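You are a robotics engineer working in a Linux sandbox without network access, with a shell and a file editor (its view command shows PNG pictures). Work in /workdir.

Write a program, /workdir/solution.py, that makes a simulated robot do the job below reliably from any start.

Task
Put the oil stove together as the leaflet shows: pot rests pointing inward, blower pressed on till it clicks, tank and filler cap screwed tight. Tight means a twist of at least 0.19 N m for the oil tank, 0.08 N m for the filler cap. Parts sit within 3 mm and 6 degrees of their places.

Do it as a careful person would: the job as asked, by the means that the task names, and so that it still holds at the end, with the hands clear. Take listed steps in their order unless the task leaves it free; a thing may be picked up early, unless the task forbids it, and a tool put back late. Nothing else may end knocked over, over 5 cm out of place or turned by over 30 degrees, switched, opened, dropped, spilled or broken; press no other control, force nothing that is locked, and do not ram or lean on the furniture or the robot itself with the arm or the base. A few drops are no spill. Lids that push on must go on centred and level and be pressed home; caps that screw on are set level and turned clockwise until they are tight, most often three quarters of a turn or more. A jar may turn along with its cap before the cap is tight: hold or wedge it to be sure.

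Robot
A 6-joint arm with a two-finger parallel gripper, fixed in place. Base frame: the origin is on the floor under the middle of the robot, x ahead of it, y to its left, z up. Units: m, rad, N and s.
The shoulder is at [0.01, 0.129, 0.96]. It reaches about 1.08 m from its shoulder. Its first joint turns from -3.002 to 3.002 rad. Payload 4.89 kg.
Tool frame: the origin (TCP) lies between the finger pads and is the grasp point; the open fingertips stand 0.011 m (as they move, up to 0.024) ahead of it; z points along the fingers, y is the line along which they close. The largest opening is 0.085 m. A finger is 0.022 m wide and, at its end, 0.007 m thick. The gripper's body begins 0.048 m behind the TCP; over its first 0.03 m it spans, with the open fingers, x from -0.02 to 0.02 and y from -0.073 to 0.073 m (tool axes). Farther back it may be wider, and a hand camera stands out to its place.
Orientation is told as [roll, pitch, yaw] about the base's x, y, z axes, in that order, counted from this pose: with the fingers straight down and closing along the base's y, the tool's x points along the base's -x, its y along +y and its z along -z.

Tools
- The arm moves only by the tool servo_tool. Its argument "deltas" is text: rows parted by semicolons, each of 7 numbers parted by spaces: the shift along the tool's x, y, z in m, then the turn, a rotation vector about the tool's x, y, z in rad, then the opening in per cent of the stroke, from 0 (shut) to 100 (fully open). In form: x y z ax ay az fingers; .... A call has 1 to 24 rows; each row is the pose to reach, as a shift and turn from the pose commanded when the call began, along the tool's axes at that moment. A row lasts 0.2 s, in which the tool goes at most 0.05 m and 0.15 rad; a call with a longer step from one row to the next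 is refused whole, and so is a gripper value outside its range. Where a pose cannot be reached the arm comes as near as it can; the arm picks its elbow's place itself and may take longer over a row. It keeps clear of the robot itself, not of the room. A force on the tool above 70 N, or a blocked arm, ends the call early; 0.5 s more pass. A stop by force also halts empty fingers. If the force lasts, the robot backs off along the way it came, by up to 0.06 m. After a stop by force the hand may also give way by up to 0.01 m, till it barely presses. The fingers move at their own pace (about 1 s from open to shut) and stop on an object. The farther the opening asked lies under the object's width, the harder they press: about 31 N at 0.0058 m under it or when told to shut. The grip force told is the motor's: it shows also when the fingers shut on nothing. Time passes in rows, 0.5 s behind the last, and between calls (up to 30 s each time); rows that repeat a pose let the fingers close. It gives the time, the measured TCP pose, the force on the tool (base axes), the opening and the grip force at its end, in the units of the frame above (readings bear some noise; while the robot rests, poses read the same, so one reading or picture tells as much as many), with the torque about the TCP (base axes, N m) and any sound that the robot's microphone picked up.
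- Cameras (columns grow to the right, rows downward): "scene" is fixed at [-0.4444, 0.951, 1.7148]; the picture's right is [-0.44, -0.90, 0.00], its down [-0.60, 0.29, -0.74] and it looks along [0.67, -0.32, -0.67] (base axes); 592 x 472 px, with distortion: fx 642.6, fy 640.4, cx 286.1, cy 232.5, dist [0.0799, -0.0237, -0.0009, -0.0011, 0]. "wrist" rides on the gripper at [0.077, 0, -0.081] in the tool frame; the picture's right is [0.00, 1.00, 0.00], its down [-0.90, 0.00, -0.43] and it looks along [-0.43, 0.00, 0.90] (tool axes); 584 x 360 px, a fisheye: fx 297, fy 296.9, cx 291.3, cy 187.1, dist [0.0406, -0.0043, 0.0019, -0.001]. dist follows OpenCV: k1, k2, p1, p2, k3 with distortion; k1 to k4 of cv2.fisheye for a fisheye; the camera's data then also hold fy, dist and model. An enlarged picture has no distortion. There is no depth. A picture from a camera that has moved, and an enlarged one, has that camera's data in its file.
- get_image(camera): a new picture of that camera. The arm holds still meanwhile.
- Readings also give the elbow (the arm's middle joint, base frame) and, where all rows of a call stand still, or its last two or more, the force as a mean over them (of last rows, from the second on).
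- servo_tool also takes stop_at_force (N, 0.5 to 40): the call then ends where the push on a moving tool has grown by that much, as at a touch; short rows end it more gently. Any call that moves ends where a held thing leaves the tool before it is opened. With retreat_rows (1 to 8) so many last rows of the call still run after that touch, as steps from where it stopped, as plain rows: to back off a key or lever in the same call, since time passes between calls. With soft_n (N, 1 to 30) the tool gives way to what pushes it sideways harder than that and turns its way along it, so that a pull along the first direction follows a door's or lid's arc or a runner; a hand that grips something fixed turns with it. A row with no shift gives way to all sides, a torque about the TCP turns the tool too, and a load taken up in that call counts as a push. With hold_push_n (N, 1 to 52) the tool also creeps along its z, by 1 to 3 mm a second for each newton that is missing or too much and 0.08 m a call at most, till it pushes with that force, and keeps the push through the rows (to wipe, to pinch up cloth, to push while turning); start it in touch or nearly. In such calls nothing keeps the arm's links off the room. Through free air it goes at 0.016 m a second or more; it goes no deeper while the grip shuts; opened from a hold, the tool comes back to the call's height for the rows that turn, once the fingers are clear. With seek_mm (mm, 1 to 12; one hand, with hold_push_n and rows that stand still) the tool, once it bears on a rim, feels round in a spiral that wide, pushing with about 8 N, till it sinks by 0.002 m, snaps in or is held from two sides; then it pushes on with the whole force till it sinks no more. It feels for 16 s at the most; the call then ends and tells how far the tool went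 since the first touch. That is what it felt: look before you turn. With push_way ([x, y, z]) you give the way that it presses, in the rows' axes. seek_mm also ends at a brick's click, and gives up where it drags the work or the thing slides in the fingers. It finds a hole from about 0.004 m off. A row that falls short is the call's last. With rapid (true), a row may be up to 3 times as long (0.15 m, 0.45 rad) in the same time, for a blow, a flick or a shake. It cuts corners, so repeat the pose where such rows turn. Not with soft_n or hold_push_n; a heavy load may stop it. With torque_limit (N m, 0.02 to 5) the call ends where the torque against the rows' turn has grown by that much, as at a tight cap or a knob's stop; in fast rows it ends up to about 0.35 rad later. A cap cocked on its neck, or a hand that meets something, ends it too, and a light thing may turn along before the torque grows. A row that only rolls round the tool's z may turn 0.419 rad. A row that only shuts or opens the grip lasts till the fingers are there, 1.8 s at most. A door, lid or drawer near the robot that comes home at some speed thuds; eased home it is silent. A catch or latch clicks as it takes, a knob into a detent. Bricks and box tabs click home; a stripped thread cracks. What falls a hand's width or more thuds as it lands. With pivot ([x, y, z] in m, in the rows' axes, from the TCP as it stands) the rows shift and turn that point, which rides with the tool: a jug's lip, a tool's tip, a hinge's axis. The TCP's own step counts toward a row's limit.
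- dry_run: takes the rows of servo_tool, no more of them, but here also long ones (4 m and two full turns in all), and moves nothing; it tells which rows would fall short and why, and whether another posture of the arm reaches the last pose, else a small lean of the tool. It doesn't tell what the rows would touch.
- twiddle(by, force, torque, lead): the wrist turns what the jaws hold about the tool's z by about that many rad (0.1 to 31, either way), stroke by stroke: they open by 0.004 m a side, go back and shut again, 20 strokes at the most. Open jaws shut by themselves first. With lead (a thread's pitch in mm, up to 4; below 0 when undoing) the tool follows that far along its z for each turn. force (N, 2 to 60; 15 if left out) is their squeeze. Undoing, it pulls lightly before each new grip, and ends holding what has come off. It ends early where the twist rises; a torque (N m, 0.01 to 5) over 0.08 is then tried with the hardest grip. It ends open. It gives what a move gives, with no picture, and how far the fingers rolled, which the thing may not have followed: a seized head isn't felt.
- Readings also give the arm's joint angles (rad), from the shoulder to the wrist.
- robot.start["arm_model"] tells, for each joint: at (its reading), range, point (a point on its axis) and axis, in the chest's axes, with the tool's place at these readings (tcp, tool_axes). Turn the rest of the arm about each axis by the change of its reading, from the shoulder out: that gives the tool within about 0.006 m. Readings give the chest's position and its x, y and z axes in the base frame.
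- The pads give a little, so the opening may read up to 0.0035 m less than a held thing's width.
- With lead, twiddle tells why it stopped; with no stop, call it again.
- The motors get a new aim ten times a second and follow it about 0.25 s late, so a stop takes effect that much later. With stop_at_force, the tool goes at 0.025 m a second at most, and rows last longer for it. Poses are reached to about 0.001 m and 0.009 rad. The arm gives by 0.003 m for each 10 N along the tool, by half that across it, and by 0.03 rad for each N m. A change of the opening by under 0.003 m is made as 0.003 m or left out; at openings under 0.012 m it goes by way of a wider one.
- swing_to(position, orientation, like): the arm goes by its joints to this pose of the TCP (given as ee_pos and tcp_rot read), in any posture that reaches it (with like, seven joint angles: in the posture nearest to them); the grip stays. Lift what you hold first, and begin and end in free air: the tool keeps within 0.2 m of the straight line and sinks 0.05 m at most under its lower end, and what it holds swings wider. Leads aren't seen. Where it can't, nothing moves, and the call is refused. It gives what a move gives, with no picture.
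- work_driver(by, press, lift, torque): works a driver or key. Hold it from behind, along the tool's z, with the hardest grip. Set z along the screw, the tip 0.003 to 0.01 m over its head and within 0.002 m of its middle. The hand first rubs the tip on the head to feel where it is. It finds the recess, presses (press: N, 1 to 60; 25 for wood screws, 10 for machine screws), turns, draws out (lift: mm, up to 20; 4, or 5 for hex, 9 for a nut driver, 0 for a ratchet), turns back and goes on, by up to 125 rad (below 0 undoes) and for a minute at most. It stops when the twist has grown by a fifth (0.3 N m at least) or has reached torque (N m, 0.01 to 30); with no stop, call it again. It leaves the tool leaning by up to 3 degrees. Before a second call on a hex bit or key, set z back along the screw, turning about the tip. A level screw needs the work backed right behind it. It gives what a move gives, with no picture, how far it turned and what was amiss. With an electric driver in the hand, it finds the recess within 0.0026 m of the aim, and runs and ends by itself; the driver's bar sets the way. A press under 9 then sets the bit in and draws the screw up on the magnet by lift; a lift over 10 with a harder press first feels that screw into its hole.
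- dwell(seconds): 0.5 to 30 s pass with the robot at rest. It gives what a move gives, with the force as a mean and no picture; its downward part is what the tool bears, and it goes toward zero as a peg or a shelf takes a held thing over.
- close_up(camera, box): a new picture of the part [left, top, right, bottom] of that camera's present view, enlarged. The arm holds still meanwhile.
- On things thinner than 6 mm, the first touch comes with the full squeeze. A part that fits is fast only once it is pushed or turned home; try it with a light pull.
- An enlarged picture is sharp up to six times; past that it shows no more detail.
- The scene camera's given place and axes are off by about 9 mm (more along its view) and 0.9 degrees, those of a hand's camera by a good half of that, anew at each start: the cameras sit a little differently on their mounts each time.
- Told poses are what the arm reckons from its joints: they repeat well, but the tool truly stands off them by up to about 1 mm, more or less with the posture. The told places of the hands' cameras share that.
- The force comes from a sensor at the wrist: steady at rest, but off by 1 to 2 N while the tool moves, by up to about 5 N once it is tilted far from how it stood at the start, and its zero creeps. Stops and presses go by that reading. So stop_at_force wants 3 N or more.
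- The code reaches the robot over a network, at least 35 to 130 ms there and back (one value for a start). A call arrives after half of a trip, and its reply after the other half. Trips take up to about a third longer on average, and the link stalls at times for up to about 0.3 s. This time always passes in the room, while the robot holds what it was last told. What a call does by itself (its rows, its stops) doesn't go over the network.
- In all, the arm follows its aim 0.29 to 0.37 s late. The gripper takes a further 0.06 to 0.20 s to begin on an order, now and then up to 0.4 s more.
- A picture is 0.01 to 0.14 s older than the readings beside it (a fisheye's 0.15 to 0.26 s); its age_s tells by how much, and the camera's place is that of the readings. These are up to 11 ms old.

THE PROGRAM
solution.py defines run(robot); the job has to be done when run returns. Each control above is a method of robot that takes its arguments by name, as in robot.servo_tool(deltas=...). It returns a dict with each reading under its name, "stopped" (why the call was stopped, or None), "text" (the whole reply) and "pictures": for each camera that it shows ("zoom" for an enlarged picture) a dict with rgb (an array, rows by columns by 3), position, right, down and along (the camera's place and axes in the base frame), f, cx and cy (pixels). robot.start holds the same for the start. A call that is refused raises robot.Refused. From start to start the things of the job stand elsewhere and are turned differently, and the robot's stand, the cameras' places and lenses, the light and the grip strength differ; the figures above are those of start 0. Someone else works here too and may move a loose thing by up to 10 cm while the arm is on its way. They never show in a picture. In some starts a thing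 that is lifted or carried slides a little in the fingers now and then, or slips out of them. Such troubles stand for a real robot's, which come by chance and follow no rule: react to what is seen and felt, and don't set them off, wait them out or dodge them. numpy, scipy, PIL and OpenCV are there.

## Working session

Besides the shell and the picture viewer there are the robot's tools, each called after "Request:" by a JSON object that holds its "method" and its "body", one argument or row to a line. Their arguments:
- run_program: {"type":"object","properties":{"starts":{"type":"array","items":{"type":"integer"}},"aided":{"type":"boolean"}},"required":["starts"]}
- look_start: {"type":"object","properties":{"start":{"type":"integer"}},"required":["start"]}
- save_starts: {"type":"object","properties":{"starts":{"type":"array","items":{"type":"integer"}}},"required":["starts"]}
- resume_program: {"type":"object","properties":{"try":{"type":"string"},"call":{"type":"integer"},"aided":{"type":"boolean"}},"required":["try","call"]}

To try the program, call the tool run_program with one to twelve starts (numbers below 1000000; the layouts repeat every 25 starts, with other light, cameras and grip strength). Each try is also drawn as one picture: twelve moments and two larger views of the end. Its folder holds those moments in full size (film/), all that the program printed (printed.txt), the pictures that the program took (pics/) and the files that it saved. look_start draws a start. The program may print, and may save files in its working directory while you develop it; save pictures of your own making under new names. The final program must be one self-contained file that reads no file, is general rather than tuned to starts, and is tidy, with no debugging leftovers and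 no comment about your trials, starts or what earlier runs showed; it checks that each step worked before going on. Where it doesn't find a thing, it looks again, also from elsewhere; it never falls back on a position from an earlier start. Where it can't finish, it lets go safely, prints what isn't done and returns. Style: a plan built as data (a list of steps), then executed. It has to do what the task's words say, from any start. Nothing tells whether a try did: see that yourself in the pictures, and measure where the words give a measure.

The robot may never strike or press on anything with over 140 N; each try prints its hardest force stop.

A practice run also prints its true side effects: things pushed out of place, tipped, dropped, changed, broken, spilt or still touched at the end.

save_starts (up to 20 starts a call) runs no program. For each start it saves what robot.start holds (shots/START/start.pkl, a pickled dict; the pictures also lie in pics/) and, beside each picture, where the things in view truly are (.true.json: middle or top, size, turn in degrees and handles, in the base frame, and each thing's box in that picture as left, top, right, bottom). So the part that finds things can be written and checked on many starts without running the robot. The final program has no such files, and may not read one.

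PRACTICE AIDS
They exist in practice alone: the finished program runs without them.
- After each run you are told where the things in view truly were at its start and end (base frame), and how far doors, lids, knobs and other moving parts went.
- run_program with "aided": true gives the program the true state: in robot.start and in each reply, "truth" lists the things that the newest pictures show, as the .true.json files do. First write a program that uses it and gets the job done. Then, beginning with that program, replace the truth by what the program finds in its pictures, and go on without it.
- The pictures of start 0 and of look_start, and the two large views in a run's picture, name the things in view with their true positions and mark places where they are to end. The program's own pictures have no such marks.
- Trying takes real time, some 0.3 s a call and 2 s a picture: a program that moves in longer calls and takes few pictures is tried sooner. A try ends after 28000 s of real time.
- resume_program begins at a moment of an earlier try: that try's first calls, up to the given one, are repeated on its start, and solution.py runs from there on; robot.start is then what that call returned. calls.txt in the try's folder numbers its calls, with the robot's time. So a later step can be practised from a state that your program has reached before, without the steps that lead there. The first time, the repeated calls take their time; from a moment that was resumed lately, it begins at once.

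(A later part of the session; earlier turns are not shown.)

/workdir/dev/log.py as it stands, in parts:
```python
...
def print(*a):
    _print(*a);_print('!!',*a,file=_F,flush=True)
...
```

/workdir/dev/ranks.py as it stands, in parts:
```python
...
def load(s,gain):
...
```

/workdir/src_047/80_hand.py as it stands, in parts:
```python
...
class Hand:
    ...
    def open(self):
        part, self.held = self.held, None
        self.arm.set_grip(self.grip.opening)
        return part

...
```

Request:
{"method": "run_program", "body": {
  "starts": [192,193,194,195,196,197,198,199]
}}

```text
start 192: the program ran to its end; ended at 1024 s after 476 calls; force stops 0; side effects: none; picture: runs/063_start192/film.png
truly, at the start (base frame, m): stove base middle [0.548, -0.341, 0.791], turned -170.0 degrees; air riser middle [0.972, -0.167, 0.775], turned 171.0 degrees; brass burner head middle [0.876, -0.043, 0.753], turned -43.0 degrees; flame sleeve middle [0.863, -0.219, 0.794], turned 75.0 degrees; pot rest middle [0.402, -0.441, 0.774], turned 84.0 degrees; pot rest middle [0.271, -0.653, 0.795], turned 96.0 degrees; pot rest middle [0.452, -0.793, 0.795], turned 125.0 degrees; pot rest middle [0.685, -0.578, 0.795], turned -23.0 degrees; battery blower middle [0.81, 0.049, 0.767], turned -165.0 degrees; oil tank middle [0.733, -0.066, 0.768], turned -71.0 degrees; filler cap middle [0.245, -0.484, 0.747], turned -63.0 degrees; pot rest block middle [0.38, -0.606, 0.758], turned -45.0 degrees
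truly, at the end (base frame, m): stove base middle [0.547, -0.341, 0.791], turned -170.0 degrees; air riser middle [0.548, -0.341, 0.807], turned 145.0 degrees; brass burner head middle [0.548, -0.341, 0.842], turned -83.0 degrees; flame sleeve middle [0.548, -0.341, 0.826], turned 50.0 degrees; pot rest middle [0.609, -0.329, 0.852], turned 10.0 degrees; pot rest middle [0.486, -0.352, 0.852], turned -170.0 degrees; pot rest middle [0.536, -0.279, 0.852], turned 100.0 degrees; pot rest middle [0.559, -0.402, 0.852], turned -80.0 degrees; battery blower middle [0.71, -0.311, 0.813], turned 85.0 degrees; oil tank middle [0.385, -0.37, 0.882], turned 115.0 degrees; filler cap middle [0.385, -0.37, 0.926], turned -76.0 degrees
The stove is put together.

start 193: the program ran to its end; ended at 1061 s after 539 calls; force stops 0; side effects: none; picture: runs/063_start193/film.png
truly, at the start (base frame, m): stove base middle [0.657, 0.487, 0.791], turned 46.0 degrees; air riser middle [0.347, 0.862, 0.775], turned 77.0 degrees; brass burner head middle [0.377, 0.65, 0.753], turned 128.0 degrees; flame sleeve middle [0.563, 0.752, 0.794], turned -10.0 degrees; pot rest middle [0.783, 0.391, 0.795], turned -147.0 degrees; pot rest middle [0.673, 0.239, 0.795], turned 90.0 degrees; pot rest middle [0.904, 0.209, 0.795], turned -128.0 degrees; pot rest middle [0.808, 0.239, 0.795], turned -110.0 degrees; battery blower middle [0.237, 0.794, 0.767], turned 33.0 degrees; oil tank middle [0.408, 0.534, 0.768], turned -67.0 degrees; filler cap middle [0.708, 0.303, 0.747], turned 131.0 degrees
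truly, at the end (base frame, m): stove base middle [0.657, 0.487, 0.791], turned 46.0 degrees; air riser middle [0.657, 0.488, 0.807], turned 42.0 degrees; brass burner head middle [0.657, 0.488, 0.842], turned 102.0 degrees; flame sleeve middle [0.657, 0.487, 0.826], turned -38.0 degrees; pot rest middle [0.613, 0.531, 0.852], turned 136.0 degrees; pot rest middle [0.702, 0.444, 0.852], turned -44.0 degrees; pot rest middle [0.614, 0.443, 0.852], turned -134.0 degrees; pot rest middle [0.7, 0.533, 0.852], turned 45.0 degrees; battery blower middle [0.543, 0.369, 0.813], turned -162.0 degrees; oil tank middle [0.772, 0.606, 0.882], turned 180.0 degrees; filler cap middle [0.772, 0.606, 0.926], turned 29.0 degrees
oil tank screwed onto the valve: the tank slipped out of the fingers
The stove is put together.

start 194: the program ran to its end; ended at 956 s after 455 calls; force stops 0; side effects: none; picture: runs/063_start194/film.png
truly, at the start (base frame, m): stove base middle [0.627, 0.452, 0.791], turned 45.0 degrees; air riser middle [0.351, 0.602, 0.775], turned 41.0 degrees; brass burner head middle [0.41, 0.477, 0.753], turned 107.0 degrees; flame sleeve middle [0.397, 0.726, 0.794], turned -19.0 degrees; pot rest middle [0.845, 0.376, 0.795], turned -88.0 degrees; pot rest middle [0.839, 0.071, 0.795], turned 160.0 degrees; pot rest middle [0.632, 0.215, 0.795], turned 176.0 degrees; pot rest middle [1.008, 0.299, 0.795], turned -12.0 degrees; battery blower middle [0.182, 0.609, 0.767], turned -21.0 degrees; oil tank middle [0.466, 0.557, 0.768], turned -40.0 degrees; filler cap middle [0.733, 0.287, 0.747], turned -92.0 degrees
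truly, at the end (base frame, m): stove base middle [0.627, 0.452, 0.791], turned 45.0 degrees; air riser middle [0.627, 0.452, 0.807], turned 23.0 degrees; brass burner head middle [0.627, 0.452, 0.842], turned 104.0 degrees; flame sleeve middle [0.627, 0.452, 0.826], turned -51.0 degrees; pot rest middle [0.583, 0.408, 0.852], turned -135.0 degrees; pot rest middle [0.583, 0.496, 0.852], turned 135.0 degrees; pot rest middle [0.671, 0.408, 0.852], turned -45.0 degrees; pot rest middle [0.671, 0.496, 0.852], turned 45.0 degrees; battery blower middle [0.511, 0.335, 0.813], turned -149.0 degrees; oil tank middle [0.743, 0.569, 0.882], turned -77.0 degrees; filler cap middle [0.743, 0.569, 0.926], turned -159.0 degrees
The stove is put together.

start 195: the program ran to its end; ended at 832 s after 410 calls; force stops 0; side effects: none; picture: runs/063_start195/film.png
truly, at the start (base frame, m): stove base middle [0.474, 0.448, 0.791], turned 30.0 degrees; air riser middle [0.011, 0.74, 0.775], turned 137.0 degrees; brass burner head middle [0.193, 0.692, 0.753], turned 16.0 degrees; flame sleeve middle [0.308, 0.837, 0.794], turned 77.0 degrees; pot rest middle [0.791, 0.425, 0.795], turned 85.0 degrees; pot rest middle [0.695, 0.378, 0.795], turned 45.0 degrees; pot rest middle [0.676, 0.157, 0.795], turned -24.0 degrees; pot rest middle [0.811, 0.211, 0.795], turned -16.0 degrees; battery blower middle [0.287, 0.64, 0.767], turned 88.0 degrees; oil tank middle [0.173, 0.541, 0.768], turned -142.0 degrees; filler cap middle [0.543, 0.23, 0.747], turned -67.0 degrees; pot rest block middle [0.677, 0.238, 0.758], turned 45.0 degrees
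truly, at the end (base frame, m): stove base middle [0.474, 0.448, 0.791], turned 30.0 degrees; air riser middle [0.474, 0.448, 0.807], turned 91.0 degrees; brass burner head middle [0.474, 0.448, 0.842], turned -19.0 degrees; flame sleeve middle [0.474, 0.449, 0.826], turned 54.0 degrees; pot rest middle [0.528, 0.479, 0.852], turned 30.0 degrees; pot rest middle [0.443, 0.502, 0.852], turned 120.0 degrees; pot rest middle [0.505, 0.395, 0.852], turned -60.0 degrees; pot rest middle [0.421, 0.417, 0.852], turned -150.0 degrees; battery blower middle [0.332, 0.365, 0.813], turned -179.0 degrees; oil tank middle [0.616, 0.532, 0.882], turned -15.0 degrees; filler cap middle [0.616, 0.532, 0.926], turned -73.0 degrees
The stove is put together.

start 196: the program ran to its end; ended at 968 s after 457 calls; force stops 0; side effects: none; picture: runs/063_start196/film.png
truly, at the start (base frame, m): stove base middle [0.597, 0.547, 0.791], turned -43.0 degrees; air riser middle [0.303, 0.619, 0.775], turned 10.0 degrees; brass burner head middle [0.557, 0.83, 0.753], turned 57.0 degrees; flame sleeve middle [0.392, 0.78, 0.794], turned -126.0 degrees; pot rest middle [0.673, 0.224, 0.795], turned -24.0 degrees; pot rest middle [0.912, 0.25, 0.795], turned -142.0 degrees; pot rest middle [0.783, 0.139, 0.795], turned 57.0 degrees; pot rest middle [0.754, 0.638, 0.795], turned 16.0 degrees; battery blower middle [0.415, 0.442, 0.767], turned 43.0 degrees; oil tank middle [0.197, 0.766, 0.768], turned -101.0 degrees; filler cap middle [0.578, 0.336, 0.747], turned -64.0 degrees
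truly, at the end (base frame, m): stove base middle [0.596, 0.547, 0.791], turned -43.0 degrees; air riser middle [0.596, 0.547, 0.807], turned -18.0 degrees; brass burner head middle [0.596, 0.547, 0.842], turned 29.0 degrees; flame sleeve middle [0.597, 0.547, 0.826], turned -157.0 degrees; pot rest middle [0.551, 0.589, 0.852], turned 137.0 degrees; pot rest middle [0.554, 0.501, 0.852], turned -133.0 degrees; pot rest middle [0.642, 0.504, 0.852], turned -43.0 degrees; pot rest middle [0.639, 0.593, 0.852], turned 47.0 degrees; battery blower middle [0.475, 0.659, 0.813], turned -132.0 degrees; oil tank middle [0.718, 0.435, 0.882], turned -102.0 degrees; filler cap middle [0.718, 0.435, 0.926], turned -91.0 degrees
The stove is put together.

start 197: the program ran to its end; ended at 1061 s after 509 calls; force stops 0; side effects: none; picture: runs/063_start197/film.png
truly, at the start (base frame, m): stove base middle [0.524, 0.539, 0.791], turned -45.0 degrees; air riser middle [0.596, 0.758, 0.775], turned 153.0 degrees; brass burner head middle [0.204, 0.681, 0.753], turned 146.0 degrees; flame sleeve middle [0.5, 0.946, 0.794], turned -101.0 degrees; pot rest middle [0.729, 0.589, 0.795], turned 42.0 degrees; pot rest middle [0.804, 0.217, 0.795], turned 106.0 degrees; pot rest middle [0.494, 0.339, 0.795], turned -37.0 degrees; pot rest middle [0.785, 0.537, 0.795], turned -167.0 degrees; battery blower middle [0.348, 0.725, 0.767], turned -102.0 degrees; oil tank middle [0.202, 0.812, 0.768], turned -40.0 degrees; filler cap middle [0.661, 0.326, 0.747], turned -147.0 degrees
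truly, at the end (base frame, m): stove base middle [0.524, 0.539, 0.791], turned -45.0 degrees; air riser middle [0.524, 0.539, 0.807], turned 147.0 degrees; brass burner head middle [0.524, 0.538, 0.842], turned 122.0 degrees; flame sleeve middle [0.524, 0.539, 0.826], turned -123.0 degrees; pot rest middle [0.568, 0.583, 0.852], turned 45.0 degrees; pot rest middle [0.568, 0.495, 0.852], turned -45.0 degrees; pot rest middle [0.481, 0.583, 0.852], turned 135.0 degrees; pot rest middle [0.48, 0.495, 0.852], turned -135.0 degrees; battery blower middle [0.408, 0.655, 0.813], turned -165.0 degrees; oil tank middle [0.641, 0.422, 0.882], turned 67.0 degrees; filler cap middle [0.641, 0.422, 0.926], turned -135.0 degrees
oil tank screwed onto the valve: the arm was held up on its way (None)
oil tank screwed onto the valve: the tank slipped out of the fingers
oil tank screwed onto the valve: the tank slipped out of the fingers
The stove is put together.

start 198: the program ran to its end; ended at 907 s after 428 calls; force stops 0; side effects: none; picture: runs/063_start198/film.png
truly, at the start (base frame, m): stove base middle [0.612, 0.433, 0.791], turned -39.0 degrees; air riser middle [0.359, 0.77, 0.775], turned 154.0 degrees; brass burner head middle [0.504, 0.72, 0.753], turned -11.0 degrees; flame sleeve middle [0.208, 0.732, 0.794], turned -69.0 degrees; pot rest middle [0.663, 0.121, 0.795], turned -103.0 degrees; pot rest middle [0.565, 0.178, 0.795], turned -28.0 degrees; pot rest middle [0.817, 0.054, 0.795], turned 106.0 degrees; pot rest middle [0.923, 0.353, 0.795], turned 98.0 degrees; battery blower middle [0.414, 0.621, 0.767], turned -152.0 degrees; oil tank middle [0.295, 0.463, 0.768], turned 143.0 degrees; filler cap middle [0.744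, 0.027, 0.747], turned -104.0 degrees
truly, at the end (base frame, m): stove base middle [0.611, 0.432, 0.791], turned -39.0 degrees; air riser middle [0.611, 0.432, 0.807], turned 122.0 degrees; brass burner head middle [0.611, 0.432, 0.842], turned -39.0 degrees; flame sleeve middle [0.612, 0.432, 0.826], turned -100.0 degrees; pot rest middle [0.66, 0.394, 0.852], turned -39.0 degrees; pot rest middle [0.563, 0.471, 0.852], turned 141.0 degrees; pot rest middle [0.573, 0.384, 0.852], turned -129.0 degrees; pot rest middle [0.65, 0.481, 0.852], turned 51.0 degrees; battery blower middle [0.483, 0.535, 0.813], turned -144.0 degrees; oil tank middle [0.74, 0.329, 0.882], turned -15.0 degrees; filler cap middle [0.74, 0.329, 0.926], turned -113.0 degrees
The stove is put together.

start 199: the program ran to its end; ended at 836 s after 405 calls; force stops 0; side effects: none; picture: runs/063_start199/film.png
truly, at the start (base frame, m): stove base middle [0.603, 0.398, 0.791], turned 51.0 degrees; air riser middle [0.587, 0.628, 0.775], turned -51.0 degrees; brass burner head middle [0.389, 0.468, 0.753], turned -98.0 degrees; flame sleeve middle [0.399, 0.812, 0.794], turned -119.0 degrees; pot rest middle [0.634, 0.128, 0.795], turned -58.0 degrees; pot rest middle [0.722, 0.28, 0.795], turned -142.0 degrees; pot rest middle [0.832, 0.049, 0.795], turned 9.0 degrees; pot rest middle [0.69, 0.176, 0.795], turned -146.0 degrees; battery blower middle [0.235, 0.571, 0.767], turned 91.0 degrees; oil tank middle [0.309, 0.638, 0.768], turned 134.0 degrees; filler cap middle [0.819, 0.305, 0.747], turned -143.0 degrees; pot rest block middle [0.818, 0.168, 0.758], turned 45.0 degrees
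truly, at the end (base frame, m): stove base middle [0.603, 0.398, 0.791], turned 51.0 degrees; air riser middle [0.603, 0.398, 0.807], turned -70.0 degrees; brass burner head middle [0.602, 0.398, 0.842], turned -125.0 degrees; flame sleeve middle [0.603, 0.398, 0.826], turned -144.0 degrees; pot rest middle [0.651, 0.359, 0.852], turned -40.0 degrees; pot rest middle [0.564, 0.35, 0.852], turned -130.0 degrees; pot rest middle [0.643, 0.446, 0.852], turned 51.0 degrees; pot rest middle [0.555, 0.437, 0.852], turned 141.0 degrees; battery blower middle [0.498, 0.27, 0.813], turned -144.0 degrees; oil tank middle [0.707, 0.525, 0.882], turned -36.0 degrees; filler cap middle [0.707, 0.525, 0.926], turned -152.0 degrees
The stove is put together.
```

View /workdir/runs/063_start197/film.png

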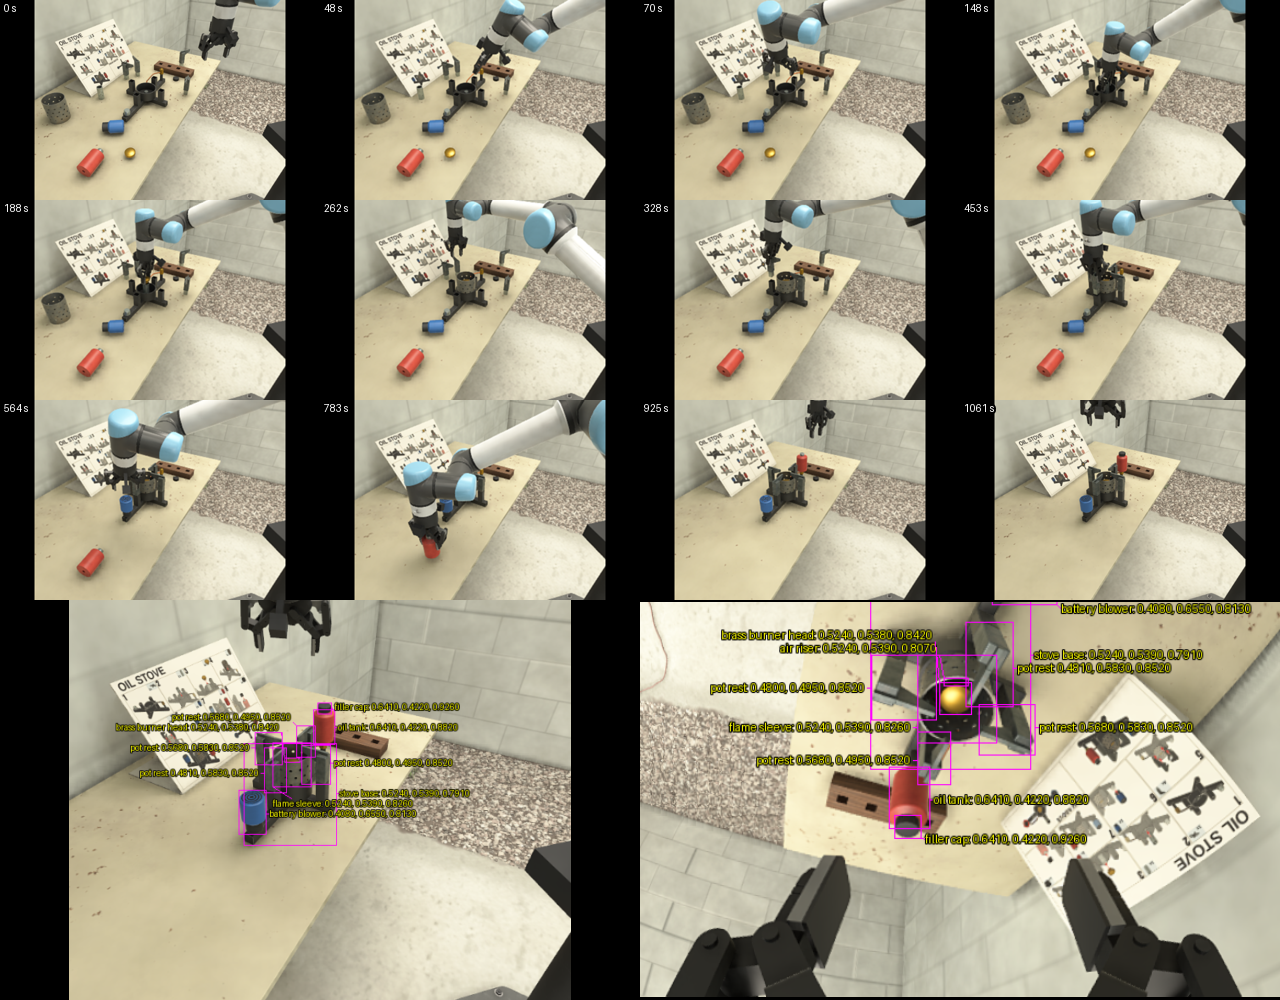

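```bash
cd /workdir; d=runs/063_start197; python - <<'E'
import json,glob
d='runs/063_start197'
fs=sorted(glob.glob(d+'/pics/*_zoom.json'))
cl=[l.split()[:2] for l in open(d+'/calls.txt') if 'close_up' in l]
print(len(fs),len(cl))
for f,c in list(zip(fs,cl))[-52:-10]:
    j=json.load(open(f)); print(f[-13:-10],c,[round(x,3) for x in j['position']], [round(x,2) for x in j['along']])
E
```

```text
93 93
220 ['188', '373.9'] [0.819, 0.164, 0.94] [-0.11, 0.41, -0.91]
226 ['193', '388.4'] [0.532, 0.532, 1.035] [0.29, -0.28, -0.91]
230 ['197', '393.1'] [0.532, 0.531, 1.02] [0.28, -0.27, -0.92]
238 ['204', '407.7'] [0.534, 0.53, 1.025] [0.28, -0.28, -0.92]
243 ['209', '419.7'] [0.451, 0.372, 0.969] [0.34, -0.26, -0.9]
250 ['215', '429.1'] [0.45, 0.371, 0.939] [0.34, -0.25, -0.91]
255 ['220', '446.7'] [0.519, 0.544, 1.028] [-0.3, 0.3, -0.91]
259 ['224', '451.5'] [0.52, 0.544, 1.008] [-0.31, 0.3, -0.9]
269 ['233', '468.5'] [0.52, 0.545, 1.023] [-0.31, 0.29, -0.91]
276 ['239', '486.4'] [0.291, 0.655, 0.921] [0.31, 0.36, -0.88]
282 ['245', '496.1'] [0.314, 0.707, 0.901] [0.31, 0.36, -0.88]
288 ['250', '513.0'] [0.309, 0.598, 0.885] [0.79, 0.46, -0.41]
292 ['254', '517.9'] [0.308, 0.598, 0.865] [0.79, 0.46, -0.41]
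309 ['270', '546.0'] [0.268, 0.575, 0.896] [0.79, 0.46, -0.41]
312 ['273', '550.6'] [0.353, 0.552, 1.037] [0.27, 0.51, -0.82]
315 ['276', '554.9'] [0.509, 0.528, 1.006] [-0.47, 0.57, -0.67]
318 ['279', '559.7'] [0.396, 0.634, 1.064] [0.1, 0.21, -0.97]
321 ['282', '564.3'] [0.246, 0.668, 1.006] [0.74, -0.06, -0.67]
326 ['286', '577.9'] [0.236, 0.783, 0.931] [-0.19, 0.16, -0.97]
332 ['292', '587.4'] [0.204, 0.81, 0.906] [-0.19, 0.16, -0.97]
338 ['297', '603.8'] [0.169, 0.623, 0.822] [0.25, 0.94, -0.23]
343 ['302', '620.2'] [0.2, 0.735, 0.898] [-0.08, -0.04, -1.0]
357 ['315', '645.8'] [0.172, 0.598, 1.062] [0.11, 0.57, -0.81]
360 ['318', '650.2'] [0.364, 0.617, 1.025] [-0.62, 0.4, -0.67]
363 ['321', '655.0'] [0.197, 0.726, 1.089] [0.05, 0.23, -0.97]
366 ['324', '659.8'] [0.004, 0.685, 1.028] [0.72, 0.16, -0.68]
372 ['329', '674.8'] [0.117, 0.656, 0.903] [0.43, 0.43, -0.8]
378 ['335', '683.7'] [0.155, 0.681, 0.901] [0.42, 0.43, -0.8]
385 ['342', '701.0'] [0.211, 0.592, 1.062] [0.14, 0.57, -0.81]
389 ['345', '705.4'] [0.401, 0.599, 1.026] [-0.59, 0.44, -0.67]
392 ['348', '710.2'] [0.242, 0.72, 1.089] [0.06, 0.23, -0.97]
395 ['351', '714.7'] [0.046, 0.689, 1.026] [0.73, 0.11, -0.67]
399 ['355', '727.4'] [0.17, 0.679, 0.949] [0.17, 0.4, -0.9]
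405 ['361', '736.9'] [0.17, 0.678, 0.902] [0.16, 0.4, -0.9]
413 ['368', '747.0'] [0.186, 0.613, 1.062] [0.12, 0.57, -0.82]
416 ['371', '751.6'] [0.378, 0.628, 1.027] [-0.61, 0.42, -0.67]
419 ['374', '756.4'] [0.213, 0.741, 1.09] [0.05, 0.23, -0.97]
422 ['377', '760.9'] [0.018, 0.702, 1.026] [0.73, 0.14, -0.67]
426 ['381', '774.5'] [0.279, 0.696, 0.949] [-0.34, 0.27, -0.9]
433 ['387', '784.0'] [0.28, 0.695, 0.902] [-0.34, 0.27, -0.9]
437 ['391', '795.9'] [0.717, 0.423, 1.008] [-0.43, -0.0, -0.9]
441 ['395', '800.8'] [0.719, 0.423, 0.987] [-0.44, 0.0, -0.9]
```

```bash
cd /workdir; sed -n 286,303p runs/063_start197/calls.txt; cat > solution.py <<'E'
def run(robot):
    print(robot.start["text"].replace("\n"," | "))
    print(robot.dwell(seconds=1)["text"].replace("\n"," | "))
E
```

```text
286 577.9 s close_up
287 579.3 s servo_tool
288 582.8 s servo_tool
289 584.1 s servo_tool
290 586.1 s servo_tool
291 587.3 s dwell
292 587.4 s close_up
293 593.7 s servo_tool
294 599.2 s servo_tool
295 602.6 s servo_tool
296 603.7 s dwell
297 603.8 s close_up
298 610.3 s servo_tool
299 615.8 s servo_tool
300 618.9 s servo_tool
301 620.0 s dwell
302 620.2 s close_up
303 624.3 s servo_tool
```

Request:
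{"method": "resume_program", "body": {
  "try": "063_start197",
  "call": 295
}}

```text
start 197: the program ran to its end; ended at 604 s after 1 calls; force stops 0; side effects: stove tank is still touched; picture: runs/064_start197/film.png
truly, at the start (base frame, m): stove base middle [0.524, 0.539, 0.791], turned -45.0 degrees; air riser middle [0.596, 0.758, 0.775], turned 153.0 degrees; brass burner head middle [0.204, 0.681, 0.753], turned 146.0 degrees; flame sleeve middle [0.5, 0.946, 0.794], turned -101.0 degrees; pot rest middle [0.729, 0.589, 0.795], turned 42.0 degrees; pot rest middle [0.804, 0.217, 0.795], turned 106.0 degrees; pot rest middle [0.494, 0.339, 0.795], turned -37.0 degrees; pot rest middle [0.785, 0.537, 0.795], turned -167.0 degrees; battery blower middle [0.348, 0.725, 0.767], turned -102.0 degrees; oil tank middle [0.202, 0.812, 0.768], turned -40.0 degrees; filler cap middle [0.661, 0.326, 0.747], turned -147.0 degrees
truly, at the end (base frame, m): stove base middle [0.524, 0.539, 0.791], turned -45.0 degrees; brass burner head middle [0.524, 0.538, 0.842], turned 122.0 degrees; flame sleeve middle [0.524, 0.539, 0.826], turned -123.0 degrees; pot rest middle [0.568, 0.583, 0.852], turned 45.0 degrees; pot rest middle [0.569, 0.495, 0.852], turned -45.0 degrees; pot rest middle [0.481, 0.583, 0.852], turned 135.0 degrees; pot rest middle [0.48, 0.495, 0.852], turned -134.0 degrees; battery blower middle [0.408, 0.655, 0.813], turned -165.0 degrees; oil tank middle [0.196, 0.722, 0.793], turned -102.0 degrees; filler cap middle [0.661, 0.326, 0.747], turned -147.0 degrees
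clock: 602.6 | ee_pos: [0.1986, 0.7313, 0.8316] | tcp_rot: [-0.002, -0.892, 1.311] | ft_force: [1.5, -2.4, 16.0] | wrist_torque: [-0.1, -0.05, 0.05] | opening: 0.0549 | grasp_force: 20.1 | joint angles: [1.166, 0.796, 0.0, 1.887, 3.569, 1.461, -0.091] | elbow: [0.173, 0.2821, 1.257] | joints allow a turn about the tool's z of: [3.142, -2.967] | chest position: [-0.0001, -0.0005, 0.9599] | chest axes: [[1.0, -0.0001, 0.0001], [0.0001, 1.0, 0.0004], [-0.0001, -0.0004, 1.0]]
clock: 604.2 | ee_pos: [0.1985, 0.7313, 0.8312] | tcp_rot: [-0.003, -0.892, 1.312] | ft_force: [2.1, -2.5, 15.5] | mean force: [1.8, -2.48, 15.75] | wrist_torque: [-0.1, -0.03, 0.11] | opening: 0.0549 | grasp_force: 19.1 | joint angles: [1.168, 0.796, 0.0, 1.887, 3.569, 1.463, -0.093] | elbow: [0.173, 0.2821, 1.257] | chest position: [-0.0001, -0.0005, 0.9599] | chest axes: [[1.0, 0.0, 0.0001], [0.0, 1.0, 0.0004], [-0.0001, -0.0004, 1.0]]
```

```bash
cd /workdir; cp final_062.py solution.py
```

```text
(no output)
```

```bash
cd /workdir; cmp solution.py final_062.py && echo same
```

```text
same
```

Request:
{"method": "run_program", "body": {
  "starts": [200,201,202,203,204,205,206,210,211]
}}

```text
start 200: the program ran to its end; ended at 1017 s after 473 calls; force stops 0; side effects: none; picture: runs/065_start200/film.png
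truly, at the start (base frame, m): stove base middle [0.526, 0.53, 0.791], turned -45.0 degrees; air riser middle [0.301, 0.508, 0.775], turned -93.0 degrees; brass burner head middle [0.297, 0.662, 0.753], turned -58.0 degrees; flame sleeve middle [0.474, 0.929, 0.794], turned -157.0 degrees; pot rest middle [0.781, 0.203, 0.795], turned -69.0 degrees; pot rest middle [0.65, 0.653, 0.795], turned -173.0 degrees; pot rest middle [0.585, 0.249, 0.795], turned -86.0 degrees; pot rest middle [0.742, 0.415, 0.795], turned -113.0 degrees; battery blower middle [0.397, 0.806, 0.767], turned -130.0 degrees; oil tank middle [0.253, 0.882, 0.768], turned 147.0 degrees; filler cap middle [0.503, 0.331, 0.747], turned 176.0 degrees
truly, at the end (base frame, m): stove base middle [0.526, 0.53, 0.791], turned -45.0 degrees; air riser middle [0.526, 0.531, 0.807], turned -99.0 degrees; brass burner head middle [0.526, 0.531, 0.842], turned -71.0 degrees; flame sleeve middle [0.526, 0.531, 0.826], turned -175.0 degrees; pot rest middle [0.57, 0.486, 0.852], turned -44.0 degrees; pot rest middle [0.482, 0.486, 0.852], turned -135.0 degrees; pot rest middle [0.481, 0.574, 0.852], turned 136.0 degrees; pot rest middle [0.57, 0.574, 0.852], turned 46.0 degrees; battery blower middle [0.408, 0.646, 0.813], turned 45.0 degrees; oil tank middle [0.643, 0.414, 0.882], turned 10.0 degrees; filler cap middle [0.643, 0.414, 0.926], turned 163.0 degrees
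The stove is put together.

start 201: the program ran to its end; ended at 1066 s after 494 calls; force stops 0; side effects: none; picture: runs/065_start201/film.png
truly, at the start (base frame, m): stove base middle [0.609, 0.552, 0.791], turned -48.0 degrees; air riser middle [0.415, 0.491, 0.775], turned -145.0 degrees; brass burner head middle [0.509, 0.788, 0.753], turned -41.0 degrees; flame sleeve middle [0.43, 0.974, 0.794], turned 11.0 degrees; pot rest middle [0.943, 0.544, 0.795], turned 122.0 degrees; pot rest middle [0.871, 0.435, 0.795], turned 133.0 degrees; pot rest middle [0.864, 0.327, 0.795], turned -29.0 degrees; pot rest middle [0.637, 0.275, 0.795], turned 15.0 degrees; battery blower middle [0.348, 0.779, 0.767], turned 87.0 degrees; oil tank middle [0.254, 0.672, 0.768], turned -98.0 degrees; filler cap middle [0.587, 0.324, 0.747], turned 113.0 degrees; pot rest block middle [0.773, 0.271, 0.758], turned 49.0 degrees
truly, at the end (base frame, m): stove base middle [0.609, 0.551, 0.791], turned -48.0 degrees; air riser middle [0.609, 0.552, 0.807], turned -141.0 degrees; brass burner head middle [0.609, 0.552, 0.842], turned -50.0 degrees; flame sleeve middle [0.608, 0.551, 0.826], turned -40.0 degrees; pot rest middle [0.65, 0.505, 0.852], turned -48.0 degrees; pot rest middle [0.563, 0.509, 0.852], turned -138.0 degrees; pot rest middle [0.655, 0.593, 0.852], turned 42.0 degrees; pot rest middle [0.567, 0.597, 0.852], turned 132.0 degrees; battery blower middle [0.498, 0.674, 0.813], turned 168.0 degrees; oil tank middle [0.72, 0.429, 0.882], turned 5.0 degrees; filler cap middle [0.72, 0.429, 0.926], turned 99.0 degrees
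The stove is put together.

start 202: the program ran to its end; ended at 975 s after 453 calls; force stops 0; side effects: none; picture: runs/065_start202/film.png
truly, at the start (base frame, m): stove base middle [0.513, 0.554, 0.791], turned 53.0 degrees; air riser middle [0.177, 0.609, 0.775], turned -15.0 degrees; brass burner head middle [0.385, 0.688, 0.753], turned 32.0 degrees; flame sleeve middle [0.433, 0.807, 0.794], turned 171.0 degrees; pot rest middle [0.77, 0.527, 0.795], turned -74.0 degrees; pot rest middle [0.547, 0.258, 0.795], turned -82.0 degrees; pot rest middle [0.634, 0.378, 0.795], turned 39.0 degrees; pot rest middle [0.883, 0.43, 0.795], turned -49.0 degrees; battery blower middle [0.255, 0.692, 0.767], turned -62.0 degrees; oil tank middle [0.27, 0.916, 0.768], turned 74.0 degrees; filler cap middle [0.56, 0.343, 0.747], turned -20.0 degrees
truly, at the end (base frame, m): stove base middle [0.513, 0.555, 0.791], turned 53.0 degrees; air riser middle [0.514, 0.555, 0.807], turned -34.0 degrees; brass burner head middle [0.514, 0.555, 0.842], turned 24.0 degrees; flame sleeve middle [0.513, 0.554, 0.826], turned 154.0 degrees; pot rest middle [0.475, 0.505, 0.852], turned -127.0 degrees; pot rest middle [0.464, 0.593, 0.852], turned 143.0 degrees; pot rest middle [0.562, 0.517, 0.852], turned -38.0 degrees; pot rest middle [0.552, 0.604, 0.852], turned 53.0 degrees; battery blower middle [0.413, 0.423, 0.813], turned -142.0 degrees; oil tank middle [0.614, 0.686, 0.882], turned 134.0 degrees; filler cap middle [0.614, 0.686, 0.926], turned -14.0 degrees
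The stove is put together.

start 203: the program ran to its end; ended at 872 s after 416 calls; force stops 0; side effects: none; picture: runs/065_start203/film.png
truly, at the start (base frame, m): stove base middle [0.598, 0.469, 0.791], turned -44.0 degrees; air riser middle [0.398, 0.592, 0.775], turned 0.0 degrees; brass burner head middle [0.324, 0.718, 0.753], turned 23.0 degrees; flame sleeve middle [0.42, 0.855, 0.794], turned 147.0 degrees; pot rest middle [0.738, 0.256, 0.795], turned 133.0 degrees; pot rest middle [0.852, 0.134, 0.795], turned 158.0 degrees; pot rest middle [0.637, 0.206, 0.795], turned -52.0 degrees; pot rest middle [0.955, 0.276, 0.795], turned -138.0 degrees; battery blower middle [0.331, 0.499, 0.767], turned 124.0 degrees; oil tank middle [0.225, 0.677, 0.768], turned -141.0 degrees; filler cap middle [0.864, 0.401, 0.747], turned -146.0 degrees; pot rest block middle [0.808, 0.235, 0.758], turned 45.0 degrees
truly, at the end (base frame, m): stove base middle [0.598, 0.469, 0.791], turned -45.0 degrees; air riser middle [0.598, 0.47, 0.807], turned -16.0 degrees; brass burner head middle [0.598, 0.469, 0.842], turned -6.0 degrees; flame sleeve middle [0.598, 0.469, 0.826], turned 71.0 degrees; pot rest middle [0.553, 0.513, 0.852], turned 135.0 degrees; pot rest middle [0.642, 0.513, 0.852], turned 45.0 degrees; pot rest middle [0.643, 0.426, 0.852], turned -44.0 degrees; pot rest middle [0.555, 0.425, 0.852], turned -135.0 degrees; battery blower middle [0.48, 0.585, 0.813], turned -148.0 degrees; oil tank middle [0.716, 0.353, 0.882], turned -11.0 degrees; filler cap middle [0.716, 0.353, 0.926], turned -173.0 degrees
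The stove is put together.

start 204: the program ran to its end; ended at 887 s after 406 calls; force stops 0; side effects: none; picture: runs/065_start204/film.png
truly, at the start (base frame, m): stove base middle [0.581, 0.467, 0.791], turned -44.0 degrees; air riser middle [0.378, 0.891, 0.775], turned -38.0 degrees; brass burner head middle [0.34, 0.652, 0.753], turned -131.0 degrees; flame sleeve middle [0.169, 0.707, 0.794], turned 67.0 degrees; pot rest middle [0.771, 0.339, 0.795], turned 53.0 degrees; pot rest middle [0.712, 0.61, 0.795], turned -53.0 degrees; pot rest middle [0.935, 0.39, 0.795], turned -112.0 degrees; pot rest middle [0.555, 0.248, 0.795], turned 56.0 degrees; battery blower middle [0.408, 0.758, 0.767], turned 128.0 degrees; oil tank middle [0.297, 0.508, 0.768], turned -58.0 degrees; filler cap middle [0.854, 0.191, 0.747], turned 35.0 degrees
truly, at the end (base frame, m): stove base middle [0.581, 0.467, 0.791], turned -44.0 degrees; air riser middle [0.581, 0.467, 0.807], turned -77.0 degrees; brass burner head middle [0.58, 0.467, 0.842], turned -159.0 degrees; flame sleeve middle [0.58, 0.467, 0.826], turned 22.0 degrees; pot rest middle [0.625, 0.424, 0.852], turned -44.0 degrees; pot rest middle [0.624, 0.512, 0.852], turned 46.0 degrees; pot rest middle [0.537, 0.423, 0.852], turned -134.0 degrees; pot rest middle [0.536, 0.511, 0.852], turned 136.0 degrees; battery blower middle [0.462, 0.582, 0.813], turned -133.0 degrees; oil tank middle [0.699, 0.352, 0.882], turned -10.0 degrees; filler cap middle [0.699, 0.352, 0.926], turned 21.0 degrees
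The stove is put together.

start 205: the program ran to its end; ended at 831 s after 395 calls; force stops 0; side effects: none; picture: runs/065_start205/film.png
truly, at the start (base frame, m): stove base middle [0.615, -0.1, 0.791], turned -90.0 degrees; air riser middle [0.646, 0.15, 0.775], turned -110.0 degrees; brass burner head middle [0.854, 0.292, 0.753], turned -76.0 degrees; flame sleeve middle [0.834, 0.097, 0.794], turned 23.0 degrees; pot rest middle [0.841, -0.38, 0.795], turned 143.0 degrees; pot rest middle [0.529, -0.38, 0.795], turned 146.0 degrees; pot rest middle [0.787, -0.184, 0.795], turned 1.0 degrees; pot rest middle [0.801, -0.576, 0.795], turned -55.0 degrees; battery blower middle [0.799, -0.06, 0.767], turned -17.0 degrees; oil tank middle [0.628, 0.271, 0.768], turned -109.0 degrees; filler cap middle [0.68, -0.362, 0.747], turned -10.0 degrees
truly, at the end (base frame, m): stove base middle [0.615, -0.1, 0.791], turned -90.0 degrees; air riser middle [0.615, -0.1, 0.807], turned -148.0 degrees; brass burner head middle [0.615, -0.101, 0.842], turned -108.0 degrees; flame sleeve middle [0.615, -0.101, 0.826], turned 13.0 degrees; pot rest middle [0.553, -0.1, 0.852], turned -179.0 degrees; pot rest middle [0.615, -0.038, 0.852], turned 90.0 degrees; pot rest middle [0.616, -0.162, 0.852], turned -90.0 degrees; pot rest middle [0.677, -0.099, 0.852], turned 0.0 degrees; battery blower middle [0.614, 0.065, 0.813], turned 150.0 degrees; oil tank middle [0.616, -0.265, 0.882], turned -88.0 degrees; filler cap middle [0.616, -0.265, 0.926], turned -59.0 degrees
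The stove is put together.

start 206: the program ran to its end; ended at 871 s after 406 calls; force stops 0; side effects: none; picture: runs/065_start206/film.png
truly, at the start (base frame, m): stove base middle [0.557, 0.491, 0.791], turned -47.0 degrees; air riser middle [0.507, 0.3, 0.775], turned 130.0 degrees; brass burner head middle [0.337, 0.898, 0.753], turned -123.0 degrees; flame sleeve middle [0.424, 0.8, 0.794], turned 3.0 degrees; pot rest middle [0.67, 0.143, 0.795], turned 16.0 degrees; pot rest middle [0.797, 0.367, 0.795], turned 103.0 degrees; pot rest middle [0.664, 0.628, 0.795], turned -49.0 degrees; pot rest middle [0.924, 0.217, 0.795], turned 7.0 degrees; battery blower middle [0.559, 0.746, 0.767], turned -72.0 degrees; oil tank middle [0.246, 0.671, 0.768], turned 121.0 degrees; filler cap middle [0.333, 0.484, 0.747], turned -152.0 degrees; pot rest block middle [0.804, 0.313, 0.758], turned 37.0 degrees
truly, at the end (base frame, m): stove base middle [0.557, 0.491, 0.791], turned -47.0 degrees; air riser middle [0.556, 0.491, 0.807], turned 134.0 degrees; brass burner head middle [0.557, 0.492, 0.842], turned -157.0 degrees; flame sleeve middle [0.557, 0.491, 0.826], turned -11.0 degrees; pot rest middle [0.514, 0.536, 0.852], turned 133.0 degrees; pot rest middle [0.599, 0.446, 0.852], turned -47.0 degrees; pot rest middle [0.512, 0.449, 0.852], turned -137.0 degrees; pot rest middle [0.602, 0.533, 0.852], turned 43.0 degrees; battery blower middle [0.444, 0.612, 0.813], turned -123.0 degrees; oil tank middle [0.669, 0.371, 0.882], turned -7.0 degrees; filler cap middle [0.669, 0.371, 0.926], turned 154.0 degrees
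The stove is put together.

start 210: the program ran to its end; ended at 887 s after 405 calls; force stops 0; side effects: none; picture: runs/065_start210/film.png
truly, at the start (base frame, m): stove base middle [0.709, -0.165, 0.791], turned -134.0 degrees; air riser middle [0.815, 0.071, 0.775], turned -118.0 degrees; brass burner head middle [0.926, -0.043, 0.753], turned -156.0 degrees; flame sleeve middle [0.996, 0.024, 0.794], turned 138.0 degrees; pot rest middle [0.527, -0.072, 0.795], turned -88.0 degrees; pot rest middle [0.419, -0.23, 0.795], turned 30.0 degrees; pot rest middle [0.672, -0.547, 0.795], turned -83.0 degrees; pot rest middle [0.285, -0.4, 0.795], turned -103.0 degrees; battery blower middle [0.927, 0.172, 0.767], turned 76.0 degrees; oil tank middle [0.671, 0.07, 0.768], turned -161.0 degrees; filler cap middle [0.536, -0.353, 0.747], turned 120.0 degrees
truly, at the end (base frame, m): stove base middle [0.708, -0.165, 0.791], turned -134.0 degrees; air riser middle [0.709, -0.165, 0.807], turned -138.0 degrees; brass burner head middle [0.708, -0.165, 0.842], turned 176.0 degrees; flame sleeve middle [0.709, -0.164, 0.826], turned 52.0 degrees; pot rest middle [0.664, -0.122, 0.852], turned 136.0 degrees; pot rest middle [0.666, -0.209, 0.852], turned -133.0 degrees; pot rest middle [0.753, -0.207, 0.852], turned -44.0 degrees; pot rest middle [0.751, -0.12, 0.852], turned 46.0 degrees; battery blower middle [0.823, -0.045, 0.813], turned 151.0 degrees; oil tank middle [0.594, -0.284, 0.882], turned -71.0 degrees; filler cap middle [0.594, -0.284, 0.926], turned 124.0 degrees
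The stove is put together.

start 211: the program ran to its end; ended at 922 s after 421 calls; force stops 0; side effects: none; picture: runs/065_start211/film.png
truly, at the start (base frame, m): stove base middle [0.681, 0.567, 0.791], turned -44.0 degrees; air riser middle [0.437, 0.742, 0.775], turned -95.0 degrees; brass burner head middle [0.353, 0.744, 0.753], turned -122.0 degrees; flame sleeve middle [0.499, 0.81, 0.794], turned 123.0 degrees; pot rest middle [0.849, 0.17, 0.795], turned 97.0 degrees; pot rest middle [0.663, 0.331, 0.795], turned 6.0 degrees; pot rest middle [0.705, 0.273, 0.795], turned 56.0 degrees; pot rest middle [0.959, 0.562, 0.795], turned 65.0 degrees; battery blower middle [0.503, 0.501, 0.767], turned 142.0 degrees; oil tank middle [0.343, 0.628, 0.768], turned -144.0 degrees; filler cap middle [0.908, 0.259, 0.747], turned -95.0 degrees
truly, at the end (base frame, m): stove base middle [0.681, 0.567, 0.791], turned -44.0 degrees; air riser middle [0.681, 0.568, 0.807], turned -113.0 degrees; brass burner head middle [0.682, 0.567, 0.842], turned -142.0 degrees; flame sleeve middle [0.681, 0.567, 0.826], turned 67.0 degrees; pot rest middle [0.638, 0.523, 0.852], turned -134.0 degrees; pot rest middle [0.636, 0.61, 0.852], turned 136.0 degrees; pot rest middle [0.726, 0.524, 0.852], turned -44.0 degrees; pot rest middle [0.724, 0.612, 0.852], turned 46.0 degrees; battery blower middle [0.562, 0.681, 0.813], turned -149.0 degrees; oil tank middle [0.8, 0.453, 0.882], turned 0.0 degrees; filler cap middle [0.8, 0.453, 0.926], turned -108.0 degrees
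The stove is put together.
```

```bash
cd /workdir; head -32 solution.py; grep -n -i -E "\blog\(|save\(|JOB\[|pickle|open\(|truth|start [0-9]|trial|debug|TODO" solution.py; python -m pyflakes solution.py 2>/dev/null | head; tail -14 solution.py
```

```text
"""Puts the oil stove together in the order of its leaflet.

The parts are found and measured by fitting their known shapes to the pictures of the hand's
camera.  Each step of PLAN brings one part upright into the hand, lines it up over its seat by
sight, seats it by feel, and looks at the result.  Poses are 4x4 matrices; units are m, rad, N.
"""
import contextlib
import functools
import itertools
from dataclasses import dataclass

import cv2
import numpy as np
from numpy.linalg import inv, norm
from scipy.ndimage import maximum_filter, uniform_filter
from scipy.spatial import cKDTree
from scipy.spatial.transform import Rotation

MM = 0.001
DEG = np.pi / 180


class Setback(Exception):
    """Something did not go as planned; the step can be taken up again."""


# ------------------------------------------------------------------------------------ geometry

def shift(x=0.0, y=0.0, z=0.0):
    pose = np.eye(4)
    pose[:3, 3] = x, y, z
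    return pose
522:    logs = np.log(cv2.GaussianBlur(view.rgb.astype(np.float32), (0, 0), 1) + 8)
1057:            trial = shift(z=-8 * MM) @ low[sinking]
1058:            free = (self.room(self.spheres(trial)) >= AMPLE_ROOM) & self.kinematics.solve(trial)[1]
1060:            low[sinking] = trial[free]
                self.hand.loosen()

        self.persist("letting go", lambda number: self.let_go(self.step), set_down_here)


def run(robot):
    job = Job(robot)
    if job.begin():
        for _ in range(2):
            if not all(job.do(step) for step in PLAN) or job.inspect():
                break
    job.finish()
    left = [step.title for step in PLAN if not job.done(step)]
    print("Not done: " + "; ".join(left) if left else "The stove is put together.")
```

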